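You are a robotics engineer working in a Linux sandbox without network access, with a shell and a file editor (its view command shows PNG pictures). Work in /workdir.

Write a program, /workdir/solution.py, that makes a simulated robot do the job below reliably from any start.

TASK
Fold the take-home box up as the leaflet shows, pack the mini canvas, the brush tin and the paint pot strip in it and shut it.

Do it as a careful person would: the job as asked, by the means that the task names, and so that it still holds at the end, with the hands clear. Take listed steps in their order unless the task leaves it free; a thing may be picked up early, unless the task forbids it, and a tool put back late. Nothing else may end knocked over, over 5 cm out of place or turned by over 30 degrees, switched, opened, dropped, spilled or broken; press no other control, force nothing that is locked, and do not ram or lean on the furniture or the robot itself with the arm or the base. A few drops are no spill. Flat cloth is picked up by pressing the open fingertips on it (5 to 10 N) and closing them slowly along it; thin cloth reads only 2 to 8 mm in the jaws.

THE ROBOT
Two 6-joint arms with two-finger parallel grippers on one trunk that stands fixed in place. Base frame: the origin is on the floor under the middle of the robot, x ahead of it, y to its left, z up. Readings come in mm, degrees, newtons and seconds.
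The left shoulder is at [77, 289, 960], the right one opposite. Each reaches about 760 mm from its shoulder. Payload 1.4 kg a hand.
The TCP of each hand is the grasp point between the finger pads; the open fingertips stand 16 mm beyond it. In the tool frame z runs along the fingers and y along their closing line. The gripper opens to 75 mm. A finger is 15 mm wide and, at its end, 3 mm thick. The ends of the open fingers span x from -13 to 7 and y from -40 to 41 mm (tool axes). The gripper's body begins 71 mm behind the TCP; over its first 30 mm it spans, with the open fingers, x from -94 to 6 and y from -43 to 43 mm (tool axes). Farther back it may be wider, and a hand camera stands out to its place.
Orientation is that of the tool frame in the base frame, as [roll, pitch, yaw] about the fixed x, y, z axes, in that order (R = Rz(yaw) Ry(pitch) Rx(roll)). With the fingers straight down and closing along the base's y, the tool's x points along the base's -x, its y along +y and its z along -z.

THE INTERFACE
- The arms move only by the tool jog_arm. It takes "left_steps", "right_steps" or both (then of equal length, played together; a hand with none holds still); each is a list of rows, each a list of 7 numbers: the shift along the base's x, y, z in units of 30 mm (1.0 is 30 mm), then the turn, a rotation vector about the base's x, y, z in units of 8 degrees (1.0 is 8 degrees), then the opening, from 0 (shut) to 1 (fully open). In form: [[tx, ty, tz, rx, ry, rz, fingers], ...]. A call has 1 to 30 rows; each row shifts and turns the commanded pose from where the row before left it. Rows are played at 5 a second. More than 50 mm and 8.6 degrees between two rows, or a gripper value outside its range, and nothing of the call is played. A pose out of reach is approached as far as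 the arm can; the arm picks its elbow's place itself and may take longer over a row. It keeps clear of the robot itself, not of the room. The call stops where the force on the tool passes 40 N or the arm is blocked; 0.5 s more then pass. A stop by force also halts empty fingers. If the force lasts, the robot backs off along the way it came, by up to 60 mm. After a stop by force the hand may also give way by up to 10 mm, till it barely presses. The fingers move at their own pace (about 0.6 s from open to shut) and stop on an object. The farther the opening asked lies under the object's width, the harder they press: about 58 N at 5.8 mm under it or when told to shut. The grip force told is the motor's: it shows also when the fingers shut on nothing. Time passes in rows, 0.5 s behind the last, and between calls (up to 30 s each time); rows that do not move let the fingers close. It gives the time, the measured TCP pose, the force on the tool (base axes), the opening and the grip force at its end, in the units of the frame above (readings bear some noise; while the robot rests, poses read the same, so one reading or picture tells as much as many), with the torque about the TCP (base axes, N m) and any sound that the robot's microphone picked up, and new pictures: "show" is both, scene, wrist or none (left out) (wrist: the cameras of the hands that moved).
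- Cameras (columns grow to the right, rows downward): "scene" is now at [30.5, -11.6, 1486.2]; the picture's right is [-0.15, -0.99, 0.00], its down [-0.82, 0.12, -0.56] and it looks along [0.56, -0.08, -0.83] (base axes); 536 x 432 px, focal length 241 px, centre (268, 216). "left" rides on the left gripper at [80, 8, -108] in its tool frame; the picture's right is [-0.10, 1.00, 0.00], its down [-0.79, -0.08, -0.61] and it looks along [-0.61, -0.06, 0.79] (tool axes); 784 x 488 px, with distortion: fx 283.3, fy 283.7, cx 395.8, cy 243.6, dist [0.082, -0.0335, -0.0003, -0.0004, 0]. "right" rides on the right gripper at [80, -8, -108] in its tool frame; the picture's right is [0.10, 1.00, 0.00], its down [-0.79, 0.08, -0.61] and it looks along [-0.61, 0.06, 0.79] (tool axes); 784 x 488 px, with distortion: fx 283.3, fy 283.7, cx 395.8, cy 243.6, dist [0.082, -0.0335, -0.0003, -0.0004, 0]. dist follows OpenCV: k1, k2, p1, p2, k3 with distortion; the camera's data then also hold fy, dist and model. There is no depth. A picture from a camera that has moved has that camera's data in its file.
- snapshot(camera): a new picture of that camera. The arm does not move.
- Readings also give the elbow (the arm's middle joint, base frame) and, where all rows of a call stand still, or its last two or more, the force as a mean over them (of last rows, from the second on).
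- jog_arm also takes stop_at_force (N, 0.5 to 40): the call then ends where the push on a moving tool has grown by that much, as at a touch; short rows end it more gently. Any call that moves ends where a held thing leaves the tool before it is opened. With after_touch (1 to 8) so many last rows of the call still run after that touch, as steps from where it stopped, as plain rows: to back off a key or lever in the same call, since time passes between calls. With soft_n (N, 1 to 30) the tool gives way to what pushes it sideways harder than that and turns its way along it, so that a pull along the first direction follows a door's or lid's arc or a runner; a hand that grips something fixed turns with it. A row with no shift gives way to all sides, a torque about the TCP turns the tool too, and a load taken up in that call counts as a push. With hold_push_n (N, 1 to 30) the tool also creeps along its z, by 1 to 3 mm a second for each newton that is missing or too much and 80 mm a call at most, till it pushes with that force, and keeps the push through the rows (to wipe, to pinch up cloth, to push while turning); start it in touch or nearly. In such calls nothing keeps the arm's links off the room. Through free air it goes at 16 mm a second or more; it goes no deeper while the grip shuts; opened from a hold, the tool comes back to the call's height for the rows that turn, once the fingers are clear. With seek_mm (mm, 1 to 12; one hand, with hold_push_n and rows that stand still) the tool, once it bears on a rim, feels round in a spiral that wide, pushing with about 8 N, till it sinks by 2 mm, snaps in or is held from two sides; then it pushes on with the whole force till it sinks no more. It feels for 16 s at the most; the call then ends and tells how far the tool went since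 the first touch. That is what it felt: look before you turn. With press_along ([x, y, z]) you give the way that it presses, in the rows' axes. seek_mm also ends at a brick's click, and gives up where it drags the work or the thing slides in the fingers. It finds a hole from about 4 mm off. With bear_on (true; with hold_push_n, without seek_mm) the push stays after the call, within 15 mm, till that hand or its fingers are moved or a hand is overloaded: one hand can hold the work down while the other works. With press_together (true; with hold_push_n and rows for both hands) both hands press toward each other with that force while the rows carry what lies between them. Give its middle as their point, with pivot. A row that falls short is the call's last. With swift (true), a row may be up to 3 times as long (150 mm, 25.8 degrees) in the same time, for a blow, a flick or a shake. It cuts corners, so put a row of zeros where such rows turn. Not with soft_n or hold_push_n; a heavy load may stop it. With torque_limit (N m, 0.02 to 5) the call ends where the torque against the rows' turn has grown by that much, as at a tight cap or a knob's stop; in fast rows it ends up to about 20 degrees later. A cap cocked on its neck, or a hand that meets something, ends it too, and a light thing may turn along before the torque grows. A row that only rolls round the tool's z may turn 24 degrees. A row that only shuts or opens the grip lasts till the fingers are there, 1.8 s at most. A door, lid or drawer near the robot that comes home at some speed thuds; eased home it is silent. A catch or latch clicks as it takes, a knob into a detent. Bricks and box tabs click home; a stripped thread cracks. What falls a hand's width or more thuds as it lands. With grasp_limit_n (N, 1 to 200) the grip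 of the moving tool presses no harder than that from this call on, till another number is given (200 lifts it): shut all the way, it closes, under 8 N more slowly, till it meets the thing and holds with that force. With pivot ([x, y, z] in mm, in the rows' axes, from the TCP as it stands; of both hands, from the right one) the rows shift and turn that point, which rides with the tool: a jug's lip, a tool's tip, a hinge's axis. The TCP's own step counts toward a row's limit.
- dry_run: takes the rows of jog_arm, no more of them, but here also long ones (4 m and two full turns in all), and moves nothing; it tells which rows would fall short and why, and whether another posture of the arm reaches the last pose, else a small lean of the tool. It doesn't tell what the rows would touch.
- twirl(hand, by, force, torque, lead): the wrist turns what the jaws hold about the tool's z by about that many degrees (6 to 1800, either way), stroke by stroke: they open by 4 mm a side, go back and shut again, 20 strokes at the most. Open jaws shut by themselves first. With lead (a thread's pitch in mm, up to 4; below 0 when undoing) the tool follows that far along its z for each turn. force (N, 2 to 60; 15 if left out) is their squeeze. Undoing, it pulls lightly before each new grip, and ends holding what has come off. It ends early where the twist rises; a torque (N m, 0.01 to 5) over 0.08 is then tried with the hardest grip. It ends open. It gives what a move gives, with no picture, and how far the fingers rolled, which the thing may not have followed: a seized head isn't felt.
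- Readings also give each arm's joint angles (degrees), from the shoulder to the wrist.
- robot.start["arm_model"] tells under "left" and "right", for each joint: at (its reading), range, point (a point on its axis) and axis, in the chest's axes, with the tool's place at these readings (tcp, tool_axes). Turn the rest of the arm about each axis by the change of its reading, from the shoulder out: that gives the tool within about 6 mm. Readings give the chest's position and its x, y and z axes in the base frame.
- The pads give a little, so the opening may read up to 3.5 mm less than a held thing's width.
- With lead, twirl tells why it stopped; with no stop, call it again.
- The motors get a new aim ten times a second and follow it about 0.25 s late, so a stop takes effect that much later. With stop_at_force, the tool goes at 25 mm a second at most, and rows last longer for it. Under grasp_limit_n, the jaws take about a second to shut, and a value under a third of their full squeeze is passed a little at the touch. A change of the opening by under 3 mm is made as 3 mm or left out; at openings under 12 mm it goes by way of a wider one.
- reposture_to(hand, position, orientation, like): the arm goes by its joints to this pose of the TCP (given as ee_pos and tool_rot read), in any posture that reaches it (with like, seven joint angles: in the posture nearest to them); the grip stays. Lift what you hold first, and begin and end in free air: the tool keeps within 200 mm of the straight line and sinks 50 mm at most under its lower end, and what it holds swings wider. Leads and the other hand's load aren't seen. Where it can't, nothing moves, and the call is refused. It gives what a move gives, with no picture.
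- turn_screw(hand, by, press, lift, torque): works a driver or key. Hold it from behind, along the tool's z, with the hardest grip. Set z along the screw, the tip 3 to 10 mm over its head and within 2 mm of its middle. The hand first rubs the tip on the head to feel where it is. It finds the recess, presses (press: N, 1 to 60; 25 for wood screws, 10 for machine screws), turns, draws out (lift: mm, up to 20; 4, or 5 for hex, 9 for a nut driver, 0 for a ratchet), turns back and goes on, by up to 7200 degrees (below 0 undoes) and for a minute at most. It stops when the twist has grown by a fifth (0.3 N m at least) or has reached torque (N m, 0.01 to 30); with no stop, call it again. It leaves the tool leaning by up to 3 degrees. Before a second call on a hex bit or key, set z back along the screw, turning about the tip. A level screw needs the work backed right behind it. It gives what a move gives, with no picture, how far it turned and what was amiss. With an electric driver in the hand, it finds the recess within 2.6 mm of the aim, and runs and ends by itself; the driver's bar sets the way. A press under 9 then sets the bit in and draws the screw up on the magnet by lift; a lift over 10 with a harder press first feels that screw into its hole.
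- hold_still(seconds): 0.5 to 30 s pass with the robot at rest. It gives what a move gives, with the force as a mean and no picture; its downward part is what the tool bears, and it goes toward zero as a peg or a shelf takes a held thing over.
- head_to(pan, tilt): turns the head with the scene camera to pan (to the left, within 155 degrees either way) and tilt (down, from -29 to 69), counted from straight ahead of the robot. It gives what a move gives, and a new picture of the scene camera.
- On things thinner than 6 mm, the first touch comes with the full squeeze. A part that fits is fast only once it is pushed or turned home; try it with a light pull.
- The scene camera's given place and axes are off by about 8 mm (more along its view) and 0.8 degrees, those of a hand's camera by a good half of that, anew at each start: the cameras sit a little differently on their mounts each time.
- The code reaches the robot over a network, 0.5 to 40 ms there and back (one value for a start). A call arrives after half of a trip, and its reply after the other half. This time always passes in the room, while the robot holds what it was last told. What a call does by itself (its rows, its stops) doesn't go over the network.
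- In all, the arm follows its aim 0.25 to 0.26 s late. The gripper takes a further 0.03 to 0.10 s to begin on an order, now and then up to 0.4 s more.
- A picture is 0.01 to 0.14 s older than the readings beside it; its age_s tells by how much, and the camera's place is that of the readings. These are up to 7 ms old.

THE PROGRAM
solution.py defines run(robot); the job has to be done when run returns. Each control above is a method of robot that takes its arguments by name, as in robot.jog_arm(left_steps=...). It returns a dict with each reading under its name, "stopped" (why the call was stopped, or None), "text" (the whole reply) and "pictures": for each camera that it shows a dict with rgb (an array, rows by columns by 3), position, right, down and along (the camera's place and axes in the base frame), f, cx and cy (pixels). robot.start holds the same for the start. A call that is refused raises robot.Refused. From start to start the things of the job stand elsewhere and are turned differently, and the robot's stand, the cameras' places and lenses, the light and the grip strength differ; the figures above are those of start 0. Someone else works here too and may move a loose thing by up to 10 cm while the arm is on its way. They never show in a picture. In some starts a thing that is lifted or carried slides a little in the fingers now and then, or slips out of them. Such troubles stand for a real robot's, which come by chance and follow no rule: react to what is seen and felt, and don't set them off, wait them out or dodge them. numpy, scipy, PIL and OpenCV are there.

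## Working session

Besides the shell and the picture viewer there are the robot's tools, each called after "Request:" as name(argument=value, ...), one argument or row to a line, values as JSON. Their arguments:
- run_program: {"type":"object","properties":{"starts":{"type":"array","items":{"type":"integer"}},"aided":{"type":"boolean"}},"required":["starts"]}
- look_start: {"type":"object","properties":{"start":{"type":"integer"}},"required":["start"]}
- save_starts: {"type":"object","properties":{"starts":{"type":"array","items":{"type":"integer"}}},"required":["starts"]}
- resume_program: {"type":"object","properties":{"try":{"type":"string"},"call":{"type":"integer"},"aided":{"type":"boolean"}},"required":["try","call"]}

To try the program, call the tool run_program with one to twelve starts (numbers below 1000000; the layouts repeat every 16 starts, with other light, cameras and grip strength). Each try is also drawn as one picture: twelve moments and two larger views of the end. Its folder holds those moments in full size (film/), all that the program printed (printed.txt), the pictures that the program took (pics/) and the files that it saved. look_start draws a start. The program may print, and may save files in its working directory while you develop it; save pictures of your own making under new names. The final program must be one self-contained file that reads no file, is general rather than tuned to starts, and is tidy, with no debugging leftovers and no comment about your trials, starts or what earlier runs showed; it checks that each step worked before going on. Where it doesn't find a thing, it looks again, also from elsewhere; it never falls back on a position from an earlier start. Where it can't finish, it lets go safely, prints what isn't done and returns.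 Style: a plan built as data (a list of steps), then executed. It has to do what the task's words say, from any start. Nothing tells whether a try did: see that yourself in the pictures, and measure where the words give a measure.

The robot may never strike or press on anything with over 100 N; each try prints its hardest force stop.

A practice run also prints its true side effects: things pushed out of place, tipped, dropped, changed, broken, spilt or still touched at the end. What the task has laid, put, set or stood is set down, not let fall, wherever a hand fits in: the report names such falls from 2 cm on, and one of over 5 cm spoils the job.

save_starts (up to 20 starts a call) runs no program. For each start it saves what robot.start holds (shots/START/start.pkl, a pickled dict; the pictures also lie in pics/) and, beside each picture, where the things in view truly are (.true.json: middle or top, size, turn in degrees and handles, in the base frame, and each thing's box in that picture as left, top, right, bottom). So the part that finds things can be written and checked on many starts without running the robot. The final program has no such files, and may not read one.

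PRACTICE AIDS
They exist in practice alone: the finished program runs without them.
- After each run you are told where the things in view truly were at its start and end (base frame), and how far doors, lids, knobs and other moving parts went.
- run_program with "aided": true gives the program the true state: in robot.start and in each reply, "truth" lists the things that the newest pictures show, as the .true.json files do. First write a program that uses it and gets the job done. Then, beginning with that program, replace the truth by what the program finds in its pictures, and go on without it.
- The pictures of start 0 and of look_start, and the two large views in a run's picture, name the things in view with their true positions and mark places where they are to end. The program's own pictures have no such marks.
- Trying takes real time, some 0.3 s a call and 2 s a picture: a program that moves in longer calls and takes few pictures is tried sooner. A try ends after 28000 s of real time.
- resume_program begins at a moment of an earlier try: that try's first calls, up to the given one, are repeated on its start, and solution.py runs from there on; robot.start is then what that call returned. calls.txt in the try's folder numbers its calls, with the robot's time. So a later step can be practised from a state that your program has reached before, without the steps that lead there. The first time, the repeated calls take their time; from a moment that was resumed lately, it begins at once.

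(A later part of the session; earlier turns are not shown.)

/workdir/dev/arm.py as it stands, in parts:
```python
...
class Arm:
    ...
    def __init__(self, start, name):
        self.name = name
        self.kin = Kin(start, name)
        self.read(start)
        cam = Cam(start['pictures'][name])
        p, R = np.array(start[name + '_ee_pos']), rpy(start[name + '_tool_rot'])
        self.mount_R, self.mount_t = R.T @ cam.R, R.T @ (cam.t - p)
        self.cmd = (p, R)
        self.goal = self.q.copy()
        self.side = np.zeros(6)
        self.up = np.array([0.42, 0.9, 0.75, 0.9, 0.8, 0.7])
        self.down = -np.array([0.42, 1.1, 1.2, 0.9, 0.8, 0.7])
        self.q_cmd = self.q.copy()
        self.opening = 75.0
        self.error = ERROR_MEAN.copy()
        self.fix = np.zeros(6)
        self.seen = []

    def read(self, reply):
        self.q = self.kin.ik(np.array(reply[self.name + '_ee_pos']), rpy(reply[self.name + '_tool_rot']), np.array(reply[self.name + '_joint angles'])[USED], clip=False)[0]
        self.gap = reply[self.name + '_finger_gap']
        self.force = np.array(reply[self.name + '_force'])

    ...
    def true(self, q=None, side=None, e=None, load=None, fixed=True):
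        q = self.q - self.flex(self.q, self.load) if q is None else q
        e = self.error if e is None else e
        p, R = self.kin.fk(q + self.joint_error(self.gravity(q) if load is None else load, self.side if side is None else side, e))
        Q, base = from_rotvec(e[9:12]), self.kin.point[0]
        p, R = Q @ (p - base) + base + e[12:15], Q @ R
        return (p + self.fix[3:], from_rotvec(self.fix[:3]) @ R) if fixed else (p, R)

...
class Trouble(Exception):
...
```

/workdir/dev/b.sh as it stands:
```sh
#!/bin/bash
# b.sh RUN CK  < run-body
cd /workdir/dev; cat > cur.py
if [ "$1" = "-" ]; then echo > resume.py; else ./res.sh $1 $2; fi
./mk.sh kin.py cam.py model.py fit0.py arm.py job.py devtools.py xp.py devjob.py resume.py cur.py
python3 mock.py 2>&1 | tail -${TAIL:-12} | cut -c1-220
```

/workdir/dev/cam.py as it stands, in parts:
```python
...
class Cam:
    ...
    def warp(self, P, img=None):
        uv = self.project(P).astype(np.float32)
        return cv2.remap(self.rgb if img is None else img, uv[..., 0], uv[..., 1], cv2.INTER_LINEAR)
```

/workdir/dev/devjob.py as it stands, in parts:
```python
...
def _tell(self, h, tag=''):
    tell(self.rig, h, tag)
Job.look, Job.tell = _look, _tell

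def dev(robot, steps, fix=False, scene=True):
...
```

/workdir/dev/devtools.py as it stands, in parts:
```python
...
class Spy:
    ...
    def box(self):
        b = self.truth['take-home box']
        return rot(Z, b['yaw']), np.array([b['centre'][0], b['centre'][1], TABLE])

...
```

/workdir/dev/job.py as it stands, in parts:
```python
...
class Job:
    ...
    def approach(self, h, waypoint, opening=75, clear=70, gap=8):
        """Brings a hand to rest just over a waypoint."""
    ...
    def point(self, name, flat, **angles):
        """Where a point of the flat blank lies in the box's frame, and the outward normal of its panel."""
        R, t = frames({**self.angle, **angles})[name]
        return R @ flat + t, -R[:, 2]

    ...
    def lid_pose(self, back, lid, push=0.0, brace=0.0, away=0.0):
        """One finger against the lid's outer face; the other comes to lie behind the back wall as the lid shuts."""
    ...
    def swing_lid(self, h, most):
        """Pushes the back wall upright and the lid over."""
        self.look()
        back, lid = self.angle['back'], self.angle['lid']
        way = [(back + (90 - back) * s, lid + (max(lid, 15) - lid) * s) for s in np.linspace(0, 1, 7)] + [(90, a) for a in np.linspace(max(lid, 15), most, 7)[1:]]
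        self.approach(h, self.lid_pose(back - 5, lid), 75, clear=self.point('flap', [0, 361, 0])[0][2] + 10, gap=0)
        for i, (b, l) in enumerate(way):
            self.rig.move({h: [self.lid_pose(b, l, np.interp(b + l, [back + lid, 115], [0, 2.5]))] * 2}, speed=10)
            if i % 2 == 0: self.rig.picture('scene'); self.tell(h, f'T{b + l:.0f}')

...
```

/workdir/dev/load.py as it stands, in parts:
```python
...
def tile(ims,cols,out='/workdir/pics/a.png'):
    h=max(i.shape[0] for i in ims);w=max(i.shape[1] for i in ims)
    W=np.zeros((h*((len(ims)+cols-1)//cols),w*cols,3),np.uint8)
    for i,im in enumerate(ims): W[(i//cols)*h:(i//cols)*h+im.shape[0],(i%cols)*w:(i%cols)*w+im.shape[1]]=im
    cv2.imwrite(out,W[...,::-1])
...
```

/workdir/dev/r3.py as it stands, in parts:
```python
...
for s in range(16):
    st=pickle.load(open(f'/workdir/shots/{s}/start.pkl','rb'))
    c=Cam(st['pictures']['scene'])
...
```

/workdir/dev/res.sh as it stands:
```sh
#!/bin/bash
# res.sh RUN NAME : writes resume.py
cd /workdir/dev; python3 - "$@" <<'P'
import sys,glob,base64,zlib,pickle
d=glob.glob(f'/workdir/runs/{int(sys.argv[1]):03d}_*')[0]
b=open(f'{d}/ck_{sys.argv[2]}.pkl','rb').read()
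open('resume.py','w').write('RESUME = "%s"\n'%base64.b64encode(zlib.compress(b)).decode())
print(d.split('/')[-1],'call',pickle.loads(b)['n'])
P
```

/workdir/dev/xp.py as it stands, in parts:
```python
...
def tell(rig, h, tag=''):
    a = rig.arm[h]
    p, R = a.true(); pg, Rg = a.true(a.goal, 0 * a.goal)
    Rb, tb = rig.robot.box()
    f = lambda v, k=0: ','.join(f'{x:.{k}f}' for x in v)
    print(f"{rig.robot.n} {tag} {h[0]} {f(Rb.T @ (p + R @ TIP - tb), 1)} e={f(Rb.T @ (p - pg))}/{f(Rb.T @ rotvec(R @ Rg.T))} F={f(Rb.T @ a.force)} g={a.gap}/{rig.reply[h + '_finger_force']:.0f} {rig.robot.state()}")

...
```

Request:
resume_program(
  try="073_start3",
  call=569,
  aided=true,
)

```text
start 3: the program ran to its end; ended at 1359 s after 117 calls; force stops 1, the hardest at 43 N; side effects: kit paints on the floor; picture: runs/074_start3/film.png
truly, at the start (base frame, mm): take-home box middle [417.0, -124.0, 731.0], turned 177.0 degrees; mini canvas middle [399.0, 162.0, 738.0], turned -160.0 degrees; take-home box inside top [417.0, -126.0, 733.0], turned 177.0 degrees; brush tin middle [417.0, 246.0, 738.0], turned 3.0 degrees; paint pot strip middle [281.0, 88.0, 739.0], turned -134.0 degrees; take-home box inner wall middle [427.0, 54.0, 731.0], turned to -0.0 degrees (shut 90.0, open 0.0); take-home box right side middle [304.0, -118.0, 731.0], turned to 0.0 degrees (shut 90.0, open 0.0); take-home box wall top middle [425.0, 24.0, 731.0], turned to -0.0 degrees (shut 90.0, open 0.0); take-home box right front ear middle [311.0, 0.0, 731.0], turned to -0.0 degrees (shut 90.0, open 0.0); take-home box front wall middle [423.0, -6.0, 731.0], turned to -0.0 degrees (shut 90.0, open 0.0); take-home box right back ear middle [298.0, -235.0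, 731.0], turned to 0.0 degrees (shut 90.0, open 0.0); take-home box back wall middle [411.0, -242.0, 731.0], turned to -0.0 degrees (shut 90.0, open 0.0); take-home box left front ear middle [536.0, -12.0, 731.0], turned to -0.0 degrees (shut 90.0, open 0.0); take-home box left side middle [530.0, -130.0, 731.0], turned to 0.0 degrees (shut 90.0, open 0.0); box leaflet middle [657.0, 44.0, 863.0], turned -90.0 degrees; take-home box right lid wing middle [302.0, -353.0, 731.0], turned to 0.0 degrees (shut 90.0, open 0.0)
truly, at the end (base frame, mm): take-home box middle [163.0, 347.0, 731.0], turned -143.0 degrees; mini canvas middle [370.0, 300.0, 738.0], turned 146.0 degrees; take-home box inside top [164.0, 345.0, 733.0], turned -143.0 degrees; brush tin middle [421.0, 321.0, 738.0], turned -31.0 degrees; take-home box left back ear middle [259.0, 313.0, 758.0], turned to 96.5 degrees (shut 90.0, open 0.0); take-home box lid flap middle [358.0, 85.0, 791.0], turned to 44.0 degrees (shut 90.0, open 0.0); take-home box back wall middle [233.0, 252.0, 737.0], turned to 12.8 degrees (shut 90.0, open 0.0); take-home box right back ear middle [168.0, 244.0, 758.0], turned to 95.7 degrees (shut 90.0, open 0.0); take-home box left lid wing middle [365.0, 212.0, 779.0], turned to 90.0 degrees (shut 90.0, open 0.0); take-home box lid middle [299.0, 163.0, 758.0], turned to -2.9 degrees (shut 90.0, open 0.0); take-home box right lid wing middle [234.0, 115.0, 779.0], turned to 92.6 degrees (shut 90.0, open 0.0); take-home box left side middle [232.0, 398.0, 758.0], turned to 90.6 degrees (shut 90.0, open 0.0); take-home box right side middle [93.0, 295.0, 758.0], turned to 89.5 degrees (shut 90.0, open 0.0); take-home box wall top middle [110.0, 418.0, 784.0], turned to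 92.0 degrees (shut 90.0, open 0.0); take-home box inner wall middle [112.0, 415.0, 758.0], turned to 87.2 degrees (shut 90.0, open 0.0); take-home box front wall middle [108.0, 421.0, 758.0], turned to 89.5 degrees (shut 90.0, open 0.0)
truly, parts that move: take-home box inner wall turns from 90 (shut) to 0 (open) degrees: -0 at the start, -0 to 87.4 on the way, 87.2 at the end; take-home box right side turns from 90 (shut) to 0 (open) degrees: 0 at the start, 0 to 90.6 on the way, 89.5 at the end; take-home box wall top turns from 90 (shut) to 0 (open) degrees: -0 at the start, -0 to 92.1 on the way, 92 at the end; take-home box right front ear turns from 90 (shut) to 0 (open) degrees: -0 at the start, -0 to -0 on the way, -0 at the end; take-home box front wall turns from 90 (shut) to 0 (open) degrees: -0 at the start, -0 to 90.5 on the way, 89.5 at the end; take-home box right back ear turns from 90 (shut) to 0 (open) degrees: 0 at the start, 0 to 102.3 on the way, 95.7 at the end; take-home box back wall turns from 90 (shut) to 0 (open) degrees: -0 at the start, -2.8 to 90.9 on the way, 12.8 at the end; take-home box left front ear turns from 90 (shut) to 0 (open) degrees: -0 at the start, -0 to 89.6 on the way, 89.6 at the end
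 44 to 104 tilt 25 lean 0 side 1 score 106
608 top r -2.5,303.6,12.3 e=-1,1,0/1,-0,-0 F=1,4,24 g=35.1/0 flap=104
CKPT a 611
616 grip r -1.4,333.5,20.0 e=1,-1,0/-0,-1,-0 F=2,-1,3 g=2.1/50 flap=44
620 up r -2.0,80.1,249.3 e=-3,-4,4/-0,1,0 F=1,1,2 g=2.1/50 bearF=89 back=80 lid=12 flap=33 box=382,-87,734,-174,1
CKPT r 623
630 block l 0.1,-80.1,55.3 e=-1,0,1/1,0,-0 F=1,-0,14 g=74.6/0 back=30 lid=-1 flap=42 box=383,-90,731,-175,0
CKPT b 630
635 T29 r -8.3,326.0,56.3 e=-6,2,7/1,2,-0 F=-1,2,-1 g=75.0/0 back=14 lid=-4 flap=44
638 T54 r -8.6,264.6,127.9 e=-7,1,8/1,2,-0 F=-2,3,-1 g=75.0/0 back=24 lid=-1 flap=57
641 T80 r -3.2,177.4,168.6 e=-2,-2,8/0,1,0 F=1,0,-0 g=75.0/1 back=50 lid=4 flap=44
644 T105 r -0.9,95.0,159.1 e=-0,-2,3/-0,0,-0 F=3,0,1 g=75.0/0 back=70 lid=8 flap=63
647 T117 r 1.3,77.4,155.6 e=2,3,16/1,1,0 F=7,4,12 g=75.0/0 back=80 lid=2
650 T130 r 6.5,73.2,152.9 e=6,6,48/0,1,0 F=13,9,27 g=75.1/0 bearF=96 back=91 lid=-12 flap=66
   ! 652 stopped in row 2 (right hand): the force on the tool passed its limit at 43 N (the reading []
654 T142 r 6.4,120.2,158.3 e=0,0,0/0,0,0 F=0,-0,2 g=75.0/0 bearF=97 back=68 lid=2 flap=60 box=378,-50,731,-173,0
CKPT l 654
659 low r 12.1,271.9,52.0 e=5,-1,-10/1,-1,0 F=-4,0,-1 g=75.0/0 back=26 lid=-3 flap=53 box=308,148,736,-162,3
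   ! 660  ['heard: thud']
662 y-112 l -34.4,103.9,61.5 e=2,-2,-4/-1,-0,0 F=-1,1,-1 g=74.9/0 flap=48 box=183,322,734,-146,2
664 y-104 l -36.6,125.4,65.8 e=-1,5,-0/1,0,-0 F=-0,-1,2 g=74.9/0 box=179,326,733,-146,1
666 y-95 l -34.3,142.3,69.3 e=-1,11,3/3,0,-1 F=-1,-0,2 g=74.9/0 box=177,328,732,-146,0
668 y-85 l -32.2,152.4,69.8 e=-1,10,3/3,0,-1 F=0,-1,1 g=74.9/0 
670 y-75 l -27.0,166.0,71.8 e=-1,12,5/3,0,-1 F=-0,-0,2 g=74.9/0 box=175,330,732,-145,0
672 lid74 r 12.3,281.5,46.9 e=-0,-17,-13/-1,-0,1 F=4,1,1 g=75.0/0 flap=46 box=166,342,735,-145,2
674 lid80 r 15.7,288.9,34.5 e=2,-12,-22/0,-1,1 F=5,1,1 g=75.0/0 back=20 flap=44 box=165,346,737,-145,3
676 lid84 r 16.4,290.5,27.6 e=3,-9,-26/1,-1,0 F=5,1,1 g=75.0/0 back=17 lid=-4
679 F10 r 25.1,318.2,11.0 e=15,19,-38/6,-4,-0 F=5,1,1 g=75.0/0 back=9 box=167,346,737,-146,3
681 F16 r 22.3,323.1,4.3 e=16,24,-45/9,-5,0 F=3,-0,6 g=74.8/0 back=7
CKPT m 682
684 off r 20.0,300.5,115.3 e=-2,1,-5/1,-0,-0 F=-1,-1,-1 g=75.0/0 back=13 lid=-3 box=163,347,731,-143,1
686 off r 20.0,300.5,115.3 e=-2,1,-5/1,-0,-0 F=-1,-1,-1 g=75.0/0 
CKPT s 686
sideN=90 sideF=91 fearN=90 fearF=90 bearN=96 bearF=96 front=90 top=92 inner=87 back=13 lid=-3 flap=44 wingN=93 wingF=90 box=163,347,731,-143,0
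```

```bash
cd /workdir/dev; python3 - <<'E'
s=open('job.py').read()
s=s.replace("""        self.approach(h, self.lid_pose(back - 5, lid), 75,""","""        behind = max(0, self.point('flap', [0, 361, 0])[0][1] - self.point('flap', [0, 316, 0])[0][1]) + 18
        p, R = self.lid_pose(back, lid)[:2]
        self.approach(h, (p + self.R @ Y * behind, R), 75,""")
open('job.py','w').write(s)
s=open('devjob.py').read()
s=s.replace("""    tell(self.rig, h, tag)
""","""    tell(self.rig, h, tag)
    if np.linalg.norm(self.rig.robot.box()[1] - self.t) > globals().get('DRIFT', 30): raise Trouble('box moved')
""")
open('devjob.py','w').write(s)
E
TAIL=30 ./b.sh 074 b <<'E'
STEPS=[('shut_lid','right','left'),('ck','s')]
def run(robot): dev(robot, STEPS)
E
```

```text
074_start3 call 630
  near: ('shut_lid', 'right', 'left') [('r fing flap', 0), ('r body flap', 4), ('r fing lid', 11)]

mock ok: sim 70s cpu 0.7s
```

Request:
resume_program(
  try="074_start3",
  call=630,
  aided=true,
)

```text
start 3: the program ran to its end; ended at 1349 s after 55 calls; force stops 0; side effects: none; picture: runs/075_start3/film.png
truly, at the start (base frame, mm): take-home box middle [417.0, -124.0, 731.0], turned 177.0 degrees; mini canvas middle [399.0, 162.0, 738.0], turned -160.0 degrees; take-home box inside top [417.0, -126.0, 733.0], turned 177.0 degrees; brush tin middle [417.0, 246.0, 738.0], turned 3.0 degrees; paint pot strip middle [281.0, 88.0, 739.0], turned -134.0 degrees; take-home box inner wall middle [427.0, 54.0, 731.0], turned to -0.0 degrees (shut 90.0, open 0.0); take-home box right side middle [304.0, -118.0, 731.0], turned to 0.0 degrees (shut 90.0, open 0.0); take-home box wall top middle [425.0, 24.0, 731.0], turned to -0.0 degrees (shut 90.0, open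 0.0); take-home box right front ear middle [311.0, 0.0, 731.0], turned to -0.0 degrees (shut 90.0, open 0.0); take-home box front wall middle [423.0, -6.0, 731.0], turned to -0.0 degrees (shut 90.0, open 0.0); take-home box right back ear middle [298.0, -235.0, 731.0], turned to 0.0 degrees (shut 90.0, open 0.0); take-home box back wall middle [411.0, -242.0, 731.0], turned to -0.0 degrees (shut 90.0, open 0.0); take-home box left front ear middle [536.0, -12.0, 731.0], turned to -0.0 degrees (shut 90.0, open 0.0); take-home box left side middle [530.0, -130.0, 731.0], turned to 0.0 degrees (shut 90.0, open 0.0); box leaflet middle [657.0, 44.0, 863.0], turned -90.0 degrees; take-home box right lid wing middle [302.0, -353.0, 731.0], turned to 0.0 degrees (shut 90.0, open 0.0)
truly, at the end (base frame, mm): take-home box middle [379.0, -77.0, 731.0], turned -174.0 degrees; mini canvas middle [415.0, 93.0, 738.0], turned -152.0 degrees; brush tin middle [417.0, 246.0, 738.0], turned 3.0 degrees; paint pot strip middle [281.0, 88.0, 739.0], turned -134.0 degrees; take-home box wall top middle [370.0, 11.0, 784.0], turned to 91.5 degrees (shut 90.0, open 0.0); take-home box front wall middle [369.0, 14.0, 758.0], turned to 89.5 degrees (shut 90.0, open 0.0); take-home box inner wall middle [370.0, 7.0, 758.0], turned to 87.7 degrees (shut 90.0, open 0.0); take-home box lid flap middle [371.0, 2.0, 756.0], turned to 85.5 degrees (shut 90.0, open 0.0); take-home box right front ear middle [313.0, 4.0, 758.0], turned to 89.6 degrees (shut 90.0, open 0.0); take-home box lid middle [380.0, -84.0, 781.0], turned to 94.3 degrees (shut 90.0, open 0.0); take-home box back wall middle [390.0, -169.0, 758.0], turned to 87.9 degrees (shut 90.0, open 0.0); take-home box left back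 ear middle [446.0, -159.0, 758.0], turned to 90.0 degrees (shut 90.0, open 0.0); take-home box right back ear middle [332.0, -172.0, 758.0], turned to 89.6 degrees (shut 90.0, open 0.0); take-home box left lid wing middle [461.0, -73.0, 760.0], turned to 90.0 degrees (shut 90.0, open 0.0); take-home box left side middle [465.0, -68.0, 758.0], turned to 90.7 degrees (shut 90.0, open 0.0); take-home box right lid wing middle [299.0, -91.0, 760.0], turned to 92.5 degrees (shut 90.0, open 0.0)
truly, parts that move: take-home box inner wall turns from 90 (shut) to 0 (open) degrees: -0 at the start, -0 to 87.7 on the way, 87.7 at the end; take-home box right side turns from 90 (shut) to 0 (open) degrees: 0 at the start, 0 to 90.6 on the way, 89.6 at the end; take-home box wall top turns from 90 (shut) to 0 (open) degrees: -0 at the start, -0 to 91.8 on the way, 91.5 at the end; take-home box right front ear turns from 90 (shut) to 0 (open) degrees: -0 at the start, -0 to 89.6 on the way, 89.6 at the end; take-home box front wall turns from 90 (shut) to 0 (open) degrees: -0 at the start, -0 to 90.5 on the way, 89.5 at the end; take-home box right back ear turns from 90 (shut) to 0 (open) degrees: 0 at the start, 0 to 95.8 on the way, 89.6 at the end; take-home box back wall turns from 90 (shut) to 0 (open) degrees: -0 at the start, -2.8 to 90.6 on the way, 87.9 at the end; take-home box left front ear turns from 90 (shut) to 0 (open) degrees: -0 at the start, -0 to 90 on the way, 89.6 at the end
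636 T29 r -6.4,323.3,53.7 e=-4,-1,5/0,1,-0 F=-1,2,-2 g=75.0/0 sideN=90 sideF=91 fearN=90 fearF=90 bearN=96 bearF=89 front=90 top=92 inner=88 back=30 flap=42 wingN=93 wingF=90 box=383,-90,731,-175,0
639 T54 r -7.9,261.1,127.2 e=-6,-2,7/-0,2,0 F=-2,4,0 g=75.0/0 lid=2
642 T80 r 0.1,171.6,162.3 e=1,-7,2/-1,0,0 F=1,0,-2 g=75.0/0 back=72 lid=6
645 T105 r 0.4,94.9,155.9 e=1,-2,-1/-0,-0,0 F=3,2,-1 g=74.9/0 back=90 lid=14
648 T117 r 0.3,72.2,138.1 e=1,-2,-1/-0,0,-0 F=3,2,0 g=74.9/0 lid=26
651 T130 r 2.6,61.5,104.6 e=3,-6,-1/-1,-0,0 F=3,-0,1 g=75.0/0 bearF=92 lid=39
654 T142 r -0.9,62.3,78.7 e=-1,-7,1/-1,0,1 F=-0,0,3 g=75.0/0 lid=50
CKPT l 654
659 low r -1.3,66.8,61.3 e=-1,-0,-1/1,0,0 F=-3,-0,0 g=75.0/0 lid=64 box=381,-87,731,-174,0
661 y-112 l -0.6,-120.4,60.9 e=-0,-8,-5/-1,-0,0 F=-1,-3,1 g=74.8/0 flap=43
663 y-104 l -0.1,-114.3,58.1 e=0,-10,-8/-2,-0,0 F=-1,-4,0 g=74.8/0 lid=63 flap=57
665 y-95 l -1.8,-77.8,66.1 e=-1,4,0/1,0,-0 F=-2,-2,1 g=74.9/0 lid=56 flap=100 box=379,-74,731,-174,0
667 y-85 l -1.9,-63.4,66.9 e=-1,5,1/1,0,-0 F=-1,-3,-0 g=74.9/0 lid=55 flap=115 box=379,-71,731,-174,0
669 y-75 l -2.1,-54.8,67.9 e=-1,2,2/1,0,-0 F=4,-9,2 g=74.8/0 flap=125 box=378,-69,731,-174,0
671 lid74 r -1.4,73.3,71.0 e=0,-6,11/-2,0,0 F=1,6,6 g=74.9/0 
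673 lid80 r -1.3,72.9,71.4 e=0,-5,15/-2,0,0 F=1,7,10 g=74.9/0 bearF=93 lid=57 flap=123
675 lid84 r -0.2,70.2,66.8 e=0,-6,12/-3,-0,0 F=4,7,16 g=74.9/0 lid=64 flap=118
678 F10 r -2.2,70.1,44.8 e=-1,4,-4/0,-0,-0 F=1,2,13 g=75.0/0 bearN=90 bearF=90 lid=92 flap=88 box=379,-77,731,-174,0
680 F16 r -2.3,70.2,45.3 e=-1,4,-4/1,-0,-0 F=1,1,18 g=75.0/0 
CKPT m 681
683 off r -5.2,70.7,120.6 e=-4,4,0/1,1,0 F=-0,1,-2 g=75.0/0 back=88 lid=94 flap=86
685 off r -5.2,70.7,120.6 e=-4,4,0/1,1,0 F=-0,1,-2 g=75.0/0 
CKPT s 685
sideN=90 sideF=91 fearN=90 fearF=90 bearN=90 bearF=90 front=90 top=92 inner=88 back=88 lid=94 flap=86 wingN=92 wingF=90 box=379,-77,731,-174,0
```

```bash
cd /workdir/dev; cat fit0.py; cat mock.py | head -70; cat > t13.py <<'E'
from load import *
ims=[]
for s in range(16):
    st=pickle.load(open(f'/workdir/shots/{s}/start.pkl','rb'))
    c=Cam(st['pictures']['scene'])
    xs,ys=np.meshgrid(np.arange(850,50,-3.),np.arange(550,-750,-3.),indexing='ij')
    im=c.warp(np.stack([xs,ys,730+0*xs],-1)).copy()
    for x in (200,400,600): cv2.line(im,(0,int((850-x)/3)),(10,int((850-x)/3)),(255,255,0),1)
    cv2.putText(im,str(s),(12,20),0,.6,(255,255,255),2)
    ims.append(im)
tile(ims,4)
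E
python3 t13.py
```

```text
from scipy.ndimage import map_coordinates

def inside(poly, pts):
    poly = np.asarray(poly, float)
    a, b = poly, np.roll(poly, -1, 0)
    x, y = pts[:, :1], pts[:, 1:2]
    with np.errstate(divide='ignore', invalid='ignore'):
        hit = ((a[:, 1] > y) != (b[:, 1] > y)) & (x < a[:, 0] + (y - a[:, 1]) * (b[:, 0] - a[:, 0]) / (b[:, 1] - a[:, 1]))
    return hit.sum(1) % 2 == 1

def flat_edges(step=4.0):
    P, N, S = [], [], []
    for name, (_, _, _, poly) in PANELS.items():
        poly = np.array(poly, float)
        for i, (a, b) in enumerate(zip(poly, np.roll(poly, -1, 0))):
            L = np.linalg.norm(b - a)
            if L < 8: continue
            n = np.array([b[1] - a[1], a[0] - b[0]]) / L
            k = max(1, int((L - 4) / step))
            for s in (np.arange(k) + .5) / k:
                P.append(a + (b - a) * (2 + s * (L - 4)) / L); N.append(n); S.append((name, i))
    P, N = np.array(P), np.array(N)
    free = np.ones(len(P), bool)
    for name, (_, _, _, poly) in PANELS.items():
        for d in (1.0, 4.0):
            free &= ~inside(poly, P + d * N)
    return np.c_[P[free], np.full(free.sum(), CARD)], np.c_[N[free], np.zeros(free.sum())], [s for s, f in zip(S, free) if f]

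FLAT_P, FLAT_N, FLAT_S = flat_edges()

def cardness(rgb):
    im = cv2.GaussianBlur(rgb.astype(np.float32), (0, 0), 0.8)
    return im

def match(cam, img, P, N, reach):
    uv = cam.project(P)
    T = np.cross(N, Z)
    t = cam.project(P + T) - uv
    n = np.stack([t[:, 1], -t[:, 0]], 1); n /= np.linalg.norm(n, axis=1, keepdims=True) + 1e-9
    n *= np.sign(np.sum(n * (cam.project(P + N) - uv), 1))[:, None]
    s = np.arange(-reach - 3, reach + 3.1, 0.5)
    pts = uv[:, None] + n[:, None] * s[None, :, None]
    prof = cv2.remap(img, pts[..., 0].astype(np.float32), pts[..., 1].astype(np.float32), cv2.INTER_LINEAR)
    g = prof[..., 1]
    step = g[:, :-4] - g[:, 4:]
    step = step[:, 4:-4]
    inn, out = prof[:, :-12], prof[:, 12:]
    warm = lambda c: (c[..., 0] - c[..., 2]) / (c[..., 0] + 10)
    ok = (warm(inn) > 0.12) & (warm(out) > 0.12) & (inn[..., 1] > 1.2 * out[..., 1]) & (inn[..., 1] > 0.78 * inn[..., 0])
    sc = np.where(ok, step / (inn[..., 1] + 30), 0)
    i = np.clip(sc.argmax(1), 1, sc.shape[1] - 2); r = np.arange(len(i))
    a, b, c = step[r, i - 1], step[r, i], step[r, i + 1]
    sub = np.clip(0.5 * (a - c) / np.minimum(a - 2 * b + c, -1e-6), -1, 1)
    d = s[6:-6][i] + 0.5 * sub
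    H, W = g.shape[0], 0
    good = (sc[r, i] > 0.08) & (uv[:, 0] > 6) & (uv[:, 1] > 6) & (uv[:, 0] < img.shape[1] - 6) & (uv[:, 1] < img.shape[0] - 6) & ((P - cam.t) @ cam.R[:, 2] > 20)
    m = uv + n * d[:, None]
    if getattr(cam, 'mask', None) is not None:
        for w in (uv, m):
            good &= map_coordinates(cam.mask, w.T[::-1], order=0, cval=1) == 0
    return m, n, good

def fit_cam(cam, Rb, tb, centre=None, reaches=(40, 30, 20, 12, 8, 5, 3, 3), sig=(5, 10)):
    img = cardness(cam.rgb)
    P, N = FLAT_P @ Rb.T + tb, FLAT_N @ Rb.T
    R0, t0 = cam.R.copy(), cam.t.copy()
    c = t0 if centre is None else centre
    def setx(x):
        Q = from_rotvec(x[:3]); cam.R = Q @ R0; cam.t = c + Q @ (t0 - c) + x[3:]
    x = np.zeros(6)
    prior = np.diag([1 / sig[0]] * 3 + [1 / sig[1]] * 3)
    for reach in reaches:
        setx(x)
        m, n, good = match(cam, img, P, N, reach)
        m, n, Pg = m[good], n[good], P[good]
        for it in range(4):
            def res(x):
                setx(x); return np.sum((cam.project(Pg) - m) * n, 1)
            r = res(x)
            J = np.stack([(res(x + 0.01 * e) - r) / 0.01 for e in np.eye(6)], 1)
            s = max(0.5, reach / (2 + 2 * it))
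            w = 1 / (1 + (r / s) ** 2) / s ** 2 * 0.2
            H = J.T @ (J * w[:, None]) + prior ** 2
            x = x - np.linalg.solve(H, J.T @ (w * r) + prior ** 2 @ x)
    r = res(x)
    return x, r, good, np.linalg.inv(H), m, n

def draw(cam, Rb, tb, angles={}, im=None, col=(255, 0, 0), sc=1):
    im = cam.rgb.copy() if im is None else im
    for name, (R, t) in frames(angles).items():
        poly = np.array(PANELS[name][3], float)
        pts = np.concatenate([np.linspace(a, b, 8) for a, b in zip(poly, np.roll(poly, -1, 0))])
        P = (np.c_[pts, np.full(len(pts), CARD)] @ R.T + t) @ Rb.T + tb
        uv = (cam.project(P) + .5) * sc - .5
        ok = ((P - cam.t) @ cam.R[:, 2] > 10) & (np.abs(uv).max(1) < 3000)
        for i in range(len(uv) - 1):
            if ok[i] and ok[i + 1]:
                cv2.line(im, tuple(np.round(uv[i] * 16).astype(int)), tuple(np.round(uv[i + 1] * 16).astype(int)), col, 1, cv2.LINE_AA, 4)
    return im
import os,pickle,sys,time,numpy as np
os.makedirs('/tmp/mock',exist_ok=True); os.chdir('/tmp/mock')
G={'__name__':'x'}; exec(compile(open('/workdir/solution.py').read(),'solution.py','exec'),G)
st=pickle.load(open('/workdir/shots/3/start.pkl','rb'))
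T=[0.0]
class Fake:
    start=st; Refused=Exception
    def __getattr__(self,n):
        def f(**k):
            rows=len(k.get('left_steps') or k.get('right_steps') or [])
            T[0]+=0.2*rows+0.5+k.get('seconds',0)
            return dict({a:b for a,b in st.items() if a!='truth'},stopped=None,text='time_s')
        return f
def take(self,reply):
    self.reply=reply
    for a in self.arm.values(): a.q=a.goal+a.flex(a.goal,a.load); a.gap=max(a.opening,2.5)
G['Arm'].felt=lambda *a: np.zeros(6); G['Rig'].take=take; G['Rig'].settle=lambda *a,**k: False
look=G['Job'].look; first=[1]
def lk(self,*a,**k):
    if first: look(self); first.clear()
G['Job'].look=lk; G['Job'].tell=lambda *a,**k: None
G['Spy'].ckpt=lambda *a,**k: None; G['Spy'].save=lambda s: None; G['Spy'].state=lambda *s: ''
G['MOCK']=True
BOX={'body':([-94,-43,-150],[6,43,-71]),'cam':([58,-30,-130],[102,30,-88]),'wrist':([-84,-40,-270],[-4,40,-150]),'fing':([-64,-23,-71],[7,23,-45])}
JOB=[]; WORST={}
init=G['Job'].__init__
def ini(self,*a): init(self,*a); JOB.append(self)
G['Job'].__init__=ini
def pts(lo,hi,n=5): return np.stack(np.meshgrid(*[np.linspace(a,b,n) for a,b in zip(lo,hi)]),-1).reshape(-1,3)
def dist(P,lo,hi): return np.linalg.norm(np.maximum(0,np.maximum(lo-P,P-hi)),axis=1).min()
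def note(k,d):
    if d<WORST.get(k,1e9): WORST[k]=d
play=G['Rig'].play
def pl(self,paths,**k):
    j=JOB[0]; O={}
    for name,(R,t) in G['frames'](j.angle).items():
        poly=np.array(G['PANELS'][name][3],float)
        P=np.concatenate([np.linspace(a,b,12) for a,b in zip(poly,np.roll(poly,-1,0))])
        O[name]=(np.c_[P,np.full(len(P),1.4)]@R.T+t)@j.R.T+j.t
    for i in range(0,max(len(p) for p in paths.values()),2):
        S={}
        for h,a in self.arm.items():
            q,g=(paths[h][min(i,len(paths[h])-1)][:2]) if h in paths else (a.goal,a.opening)
            S[h]=(*a.true(q,0*q),g)
        for h in paths:
            p,R,g=S[h]; po,Ro,_=S['left' if h=='right' else 'right']
            for part,(lo,hi) in BOX.items():
                lo,hi=np.array(lo,float),np.array(hi,float)
                if part=='fing': lo[1]-=g/2; hi[1]+=g/2
                W=pts(lo,hi)@R.T+p
                note((h[0],part,'table'),W[:,2].min()-730)
                for name,P in O.items(): note((h[0],part,name),dist((P-p)@R,lo,hi))
                for o,(l2,h2) in BOX.items(): note((h[0],part,'other-'+o),dist((W-po)@Ro,np.array(l2),np.array(h2))-35)
    return play(self,paths,**k)
G['Rig'].play=pl
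def report(step):
    w=sorted((d,k) for k,d in WORST.items() if d<12)[:4]; WORST.clear()
    if w: print('  near:',step[:3],[(' '.join(k),round(d)) for d,k in w])
G['AFTER']=report
t=time.time(); G['run'](Fake()); print(f'mock ok: sim {T[0]:.0f}s cpu {time.time()-t:.1f}s')
```

View /workdir/pics/a.png

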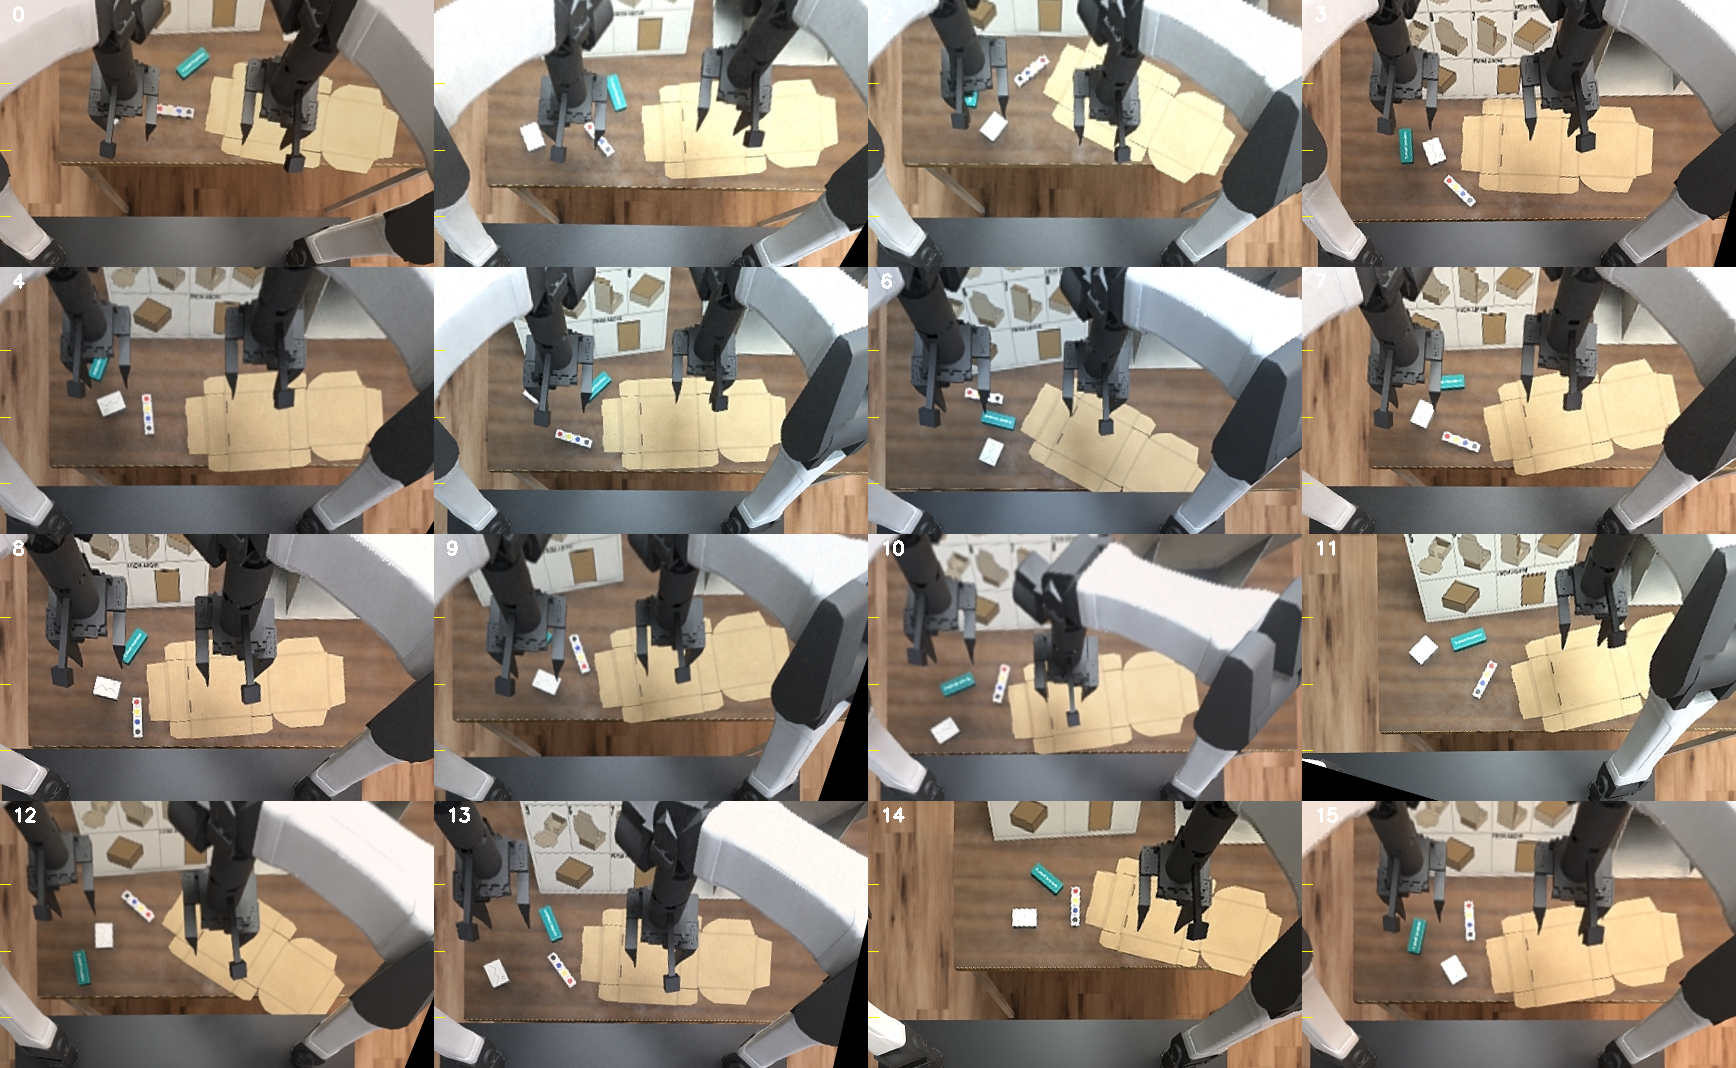

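```bash
cd /workdir; for r in 051 055 060; do echo == $r; cut -c1-170 runs/${r}_start3/printed.txt; done; python3 - <<'E'
import pickle,json,numpy as np
for s in range(16):
    st=pickle.load(open(f'/workdir/shots/{s}/start.pkl','rb'))
    T={t['name']:t for t in json.load(open(f'/workdir/shots/{s}/pics/000_scene.true.json'))['things']}
    f=lambda n: (T[n]['centre'][:2],T[n]['yaw']) if n in T else None
    print(s,T['take-home box']['centre'],st['chest position'],f('box leaflet'),f('mini canvas'),f('brush tin'),f('paint pot strip'))
E
```

```text
== 051
194 lifted r 87.9,14.4,50.0 e=5,2,-2/-0,0,0 F=1,0,0 g=2.1/50 sideN=85 sideF=78 fearN=83 fearF=75 bearN=86 bearF=82 back=2 box=386,-162,749,-177,6
199 under l 6.7,-193.1,12.0 e=-4,-3,-2/-1,0,1 F=2,-2,2 g=0.0/39 box=381,-171,748,-179,6
CKPT p 201
205 hold r 22.2,-126.5,3.0 e=-0,-1,-1/0,-0,0 F=4,0,21 g=0.0/38 sideN=81 top=14 inner=12 back=-0 box=383,-174,732,-179,0
220 up l 18.2,-147.9,45.9 e=-0,1,3/1,1,-1 F=0,-2,1 g=0.0/39 sideF=80 top=82 inner=9
CKPT b 222
227 hold r 16.1,20.5,3.2 e=-2,0,-1/0,0,-0 F=1,2,25 g=0.0/38 sideN=79 top=46 inner=1
CKPT h 227
248 up l 14.9,-100.5,49.7 e=-4,3,4/1,0,-0 F=-2,-4,7 g=0.0/39 sideF=74 fearN=88 fearF=88 front=82 box=382,-177,731,-179,0
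CKPT u 248
250 open l 17.9,-89.7,62.3 e=-0,-3,-4/-1,-1,0 F=1,-2,-2 g=50.1/0 fearF=86 front=79 top=51
252 curl 60 l 18.4,-83.3,59.7 e=-0,-2,-3/-0,-1,-0 F=2,-3,2 g=50.3/0 sideF=76 fearF=92 front=80 top=62 inner=4
254 curl 75 l 17.7,-81.1,57.7 e=-1,-3,-0/-1,-0,0 F=2,-2,4 g=47.5/1 sideF=78 fearN=94 fearF=98 front=82 top=68 inner=7
256 curl 90 l 18.6,-75.6,55.2 e=0,1,3/0,-1,1 F=2,-1,6 g=47.6/2 sideN=83 sideF=81 fearN=105 fearF=110 front=88 top=70 inner=9
258 curl 100 l 16.4,-77.5,45.0 e=-2,-1,-4/-1,-0,0 F=2,1,9 g=45.1/2 sideN=91 sideF=92 fearN=104 fearF=108 front=86 top=89 inner=13
260 curl 110 l 16.5,-77.0,44.9 e=-2,-0,1/-0,-0,1 F=2,1,12 g=45.2/2 
262 curl 120 l 16.5,-76.2,44.7 e=-2,1,6/0,-0,1 F=3,1,14 g=42.0/4 fearF=106 inner=14
264 curl 130 l 17.4,-76.1,44.3 e=-1,3,11/0,-0,0 F=2,-1,13 g=40.5/13 fearN=102 top=87 inner=18
266 curl 145 l 17.5,-77.2,44.7 e=-1,4,17/1,-1,0 F=0,0,13 g=34.3/13 fearN=101 fearF=104 top=75 inner=37
268 curl 160 l 17.6,-83.2,29.4 e=-1,2,4/0,-1,0 F=2,-1,5 g=24.5/0 sideF=90 fearN=90 fearF=90 front=89 top=96 inner=53
   ! 269 stopped in row 4 (left hand): the held thing left the tool; the commanded pose is now the  []
270 curl 170 l 15.9,-84.2,28.9 e=-0,1,1/0,0,0 F=1,-2,2 g=17.9/7 inner=64
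272 curl 180 l 16.5,-85.2,27.8 e=-2,5,6/2,1,-0 F=-2,5,2 g=15.8/29 sideN=89 top=88 inner=75
CKPT w 272
sideN=89 sideF=89 fearN=90 fearF=90 bearN=86 bearF=82 front=89 top=88 inner=75 box=382,-177,731,-179,0
== 055
   ! 296 stopped in row 2 (left hand): the held thing left the tool; the commanded pose is now the  []
301 open l 18.2,-86.6,10.4 e=2,-1,-2/-0,-0,0 F=-3,5,-2 g=39.5/0 sideN=88 sideF=88 fearN=90 fearF=90 bearN=86 bearF=82 front=90 top=70 inner=106 box=382,-171,731,-179,0
CKPT t 304
308 over r 0.1,-90.2,69.4 e=-1,-2,2/-0,1,0 F=1,0,1 g=50.1/0 
310 F0 r 1.1,-88.6,58.1 e=0,-1,1/-0,0,0 F=1,0,2 g=50.1/0 
312 F8 r 1.5,-89.0,57.8 e=0,-1,1/-0,0,0 F=1,-0,11 g=50.0/0 
314 F16 r 1.4,-89.2,57.7 e=0,-1,1/-0,0,0 F=2,1,19 g=50.0/0 
316 F24 r 1.9,-88.8,57.6 e=1,-1,1/-0,0,0 F=1,0,27 g=50.0/0 inner=105
318 F30 r 4.7,-86.3,53.3 e=3,1,-4/0,-0,0 F=2,-0,32 g=50.0/0 
320 F34 r 4.7,-86.2,53.4 e=3,1,-4/1,-1,0 F=-0,-1,38 g=50.0/0 
322 wait r 4.7,-86.2,53.4 e=3,1,-4/1,-1,0 F=-0,-1,38 g=50.0/0 
324 off r 4.1,-85.9,87.5 e=3,2,0/0,-0,0 F=0,-0,-1 g=50.1/0 
CKPT f 326
sideN=88 sideF=88 fearN=90 fearF=90 bearN=86 bearF=82 front=90 top=70 inner=106 box=382,-171,731,-179,0
== 060
left [12, 17, -90, -90]
right [12, 19, 24, 18]
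332 low r 45.8,-88.2,8.8 e=0,-1,1/0,0,0 F=-0,1,2 g=30.1/0 sideN=88 sideF=88 fearN=90 fearF=90 bearN=86 bearF=82 front=90 top=70 inner=106 box=382,-171,731,-179,0
334 shut r 46.5,-87.3,8.1 e=1,0,0/0,0,0 F=0,-0,4 g=11.0/6 inner=108
336 a12 F0 r 46.9,-88.9,9.3 e=5,1,1/1,-0,0 F=2,2,1 g=9.2/13 box=380,-173,732,-178,0
338 a16 F4 r 47.3,-89.8,9.1 e=5,0,1/0,-1,0 F=4,0,6 g=9.1/10 top=72
340 a19 F10 r 47.3,-89.7,15.0 e=4,0,7/1,-0,0 F=4,1,14 g=9.1/11 top=74 inner=106 box=381,-173,737,-178,3
   ! 341  ['heard: click, click']
342 a22 F16 r 45.6,-90.5,19.5 e=3,-1,12/1,0,0 F=4,1,22 g=9.1/11 top=81 inner=100 box=381,-173,741,-178,5
344 a22 F22 r 48.2,-89.3,17.8 e=4,1,10/2,-0,0 F=4,1,28 g=9.1/11 top=82 inner=98
346 a22 F28 r 50.2,-87.9,15.5 e=6,2,7/2,-1,0 F=3,0,32 g=9.2/11 top=88 inner=92
348 g14 r 56.1,-85.7,18.5 e=11,4,10/2,-3,-0 F=4,0,33 g=14.1/0 top=90 inner=89 box=382,-173,732,-178,0
350 g20 r 56.1,-84.8,18.7 e=11,5,10/2,-3,0 F=4,1,33 g=19.9/0 back=-2 box=382,-173,734,-178,2
352 g30 r 56.2,-82.4,18.9 e=11,6,10/2,-3,-0 F=4,2,32 g=29.6/0 sideN=90 sideF=90 top=92 inner=87 lid=-2 box=382,-172,739,-178,5
354 off r 43.4,-88.1,42.4 e=-0,0,2/-0,-0,-1 F=-3,-0,-0 g=29.9/0 back=0 lid=-0 box=383,-170,731,-177,0
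CKPT f 356
sideN=90 sideF=90 fearN=90 fearF=90 bearN=86 bearF=81 front=90 top=93 inner=87 box=383,-170,731,-177,0
0 [492.0, -295.0, 731.0] [0.1, 0.1, 960.0] None ([486.0, 188.0], 136.0) ([636.0, -44.0], -51.0) ([495.0, 9.0], -96.0)
1 [472.0, -267.0, 731.0] [0.1, -0.1, 960.1] None ([437.0, 260.0], -158.0) ([569.0, 20.0], -160.0) ([434.0, 66.0], -140.0)
2 [540.0, -190.0, 731.0] [0.1, -0.0, 960.1] None ([454.0, 171.0], -39.0) ([565.0, 235.0], -8.0) ([616.0, 61.0], 130.0)
3 [417.0, -124.0, 731.0] [0.0, 0.1, 959.9] ([657.0, 44.0], -90.0) ([399.0, 162.0], -160.0) ([417.0, 246.0], 3.0) ([281.0, 88.0], -134.0)
4 [376.0, -212.0, 731.0] [0.0, 0.1, 960.2] ([714.0, -16.0], -91.0) ([424.0, 209.0], 112.0) ([545.0, 243.0], 159.0) ([394.0, 104.0], -175.0)
5 [397.0, -160.0, 731.0] [-0.1, -0.0, 960.0] None ([491.0, 243.0], 142.0) ([503.0, 65.0], -46.0) ([343.0, 131.0], -107.0)
6 [351.0, -124.0, 731.0] [0.0, -0.1, 960.1] None ([306.0, 176.0], 157.0) ([402.0, 156.0], 76.0) ([472.0, 198.0], -101.0)
7 [386.0, -205.0, 731.0] [-0.1, -0.1, 960.1] ([691.0, 83.0], -88.0) ([400.0, 185.0], -24.0) ([494.0, 116.0], -85.0) ([319.0, 74.0], -110.0)
8 [368.0, -105.0, 731.0] [-0.1, -0.1, 959.9] None ([362.0, 214.0], -104.0) ([481.0, 142.0], -35.0) ([279.0, 128.0], -178.0)
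9 [443.0, -136.0, 731.0] [0.0, -0.1, 959.9] None ([403.0, 215.0], 66.0) ([552.0, 249.0], 57.0) ([486.0, 120.0], 19.0)
10 [346.0, -82.0, 731.0] [-0.2, -0.1, 960.0] None ([264.0, 315.0], 123.0) ([402.0, 279.0], 113.0) ([403.0, 147.0], 165.0)
11 [405.0, -307.0, 731.0] [0.1, -0.0, 959.9] ([689.0, -43.0], -83.0) ([482.0, 162.0], 135.0) ([512.0, 32.0], -72.0) ([395.0, -15.0], 152.0)
12 [424.0, -148.0, 731.0] [-0.0, -0.0, 960.0] ([720.0, 69.0], -86.0) ([427.0, 238.0], -179.0) ([333.0, 307.0], -171.0) ([515.0, 136.0], 48.0)
13 [389.0, -109.0, 731.0] [-0.0, -0.1, 960.0] None ([333.0, 345.0], -155.0) ([481.0, 187.0], 23.0) ([344.0, 153.0], 36.0)
14 [511.0, -311.0, 731.0] [0.1, -0.0, 959.8] None ([490.0, 84.0], 90.0) ([606.0, 17.0], -131.0) ([523.0, -66.0], 179.0)
15 [384.0, -210.0, 731.0] [0.1, -0.0, 960.1] ([716.0, -14.0], -90.0) ([338.0, 96.0], -150.0) ([438.0, 205.0], -12.0) ([481.0, 50.0], -177.0)
```

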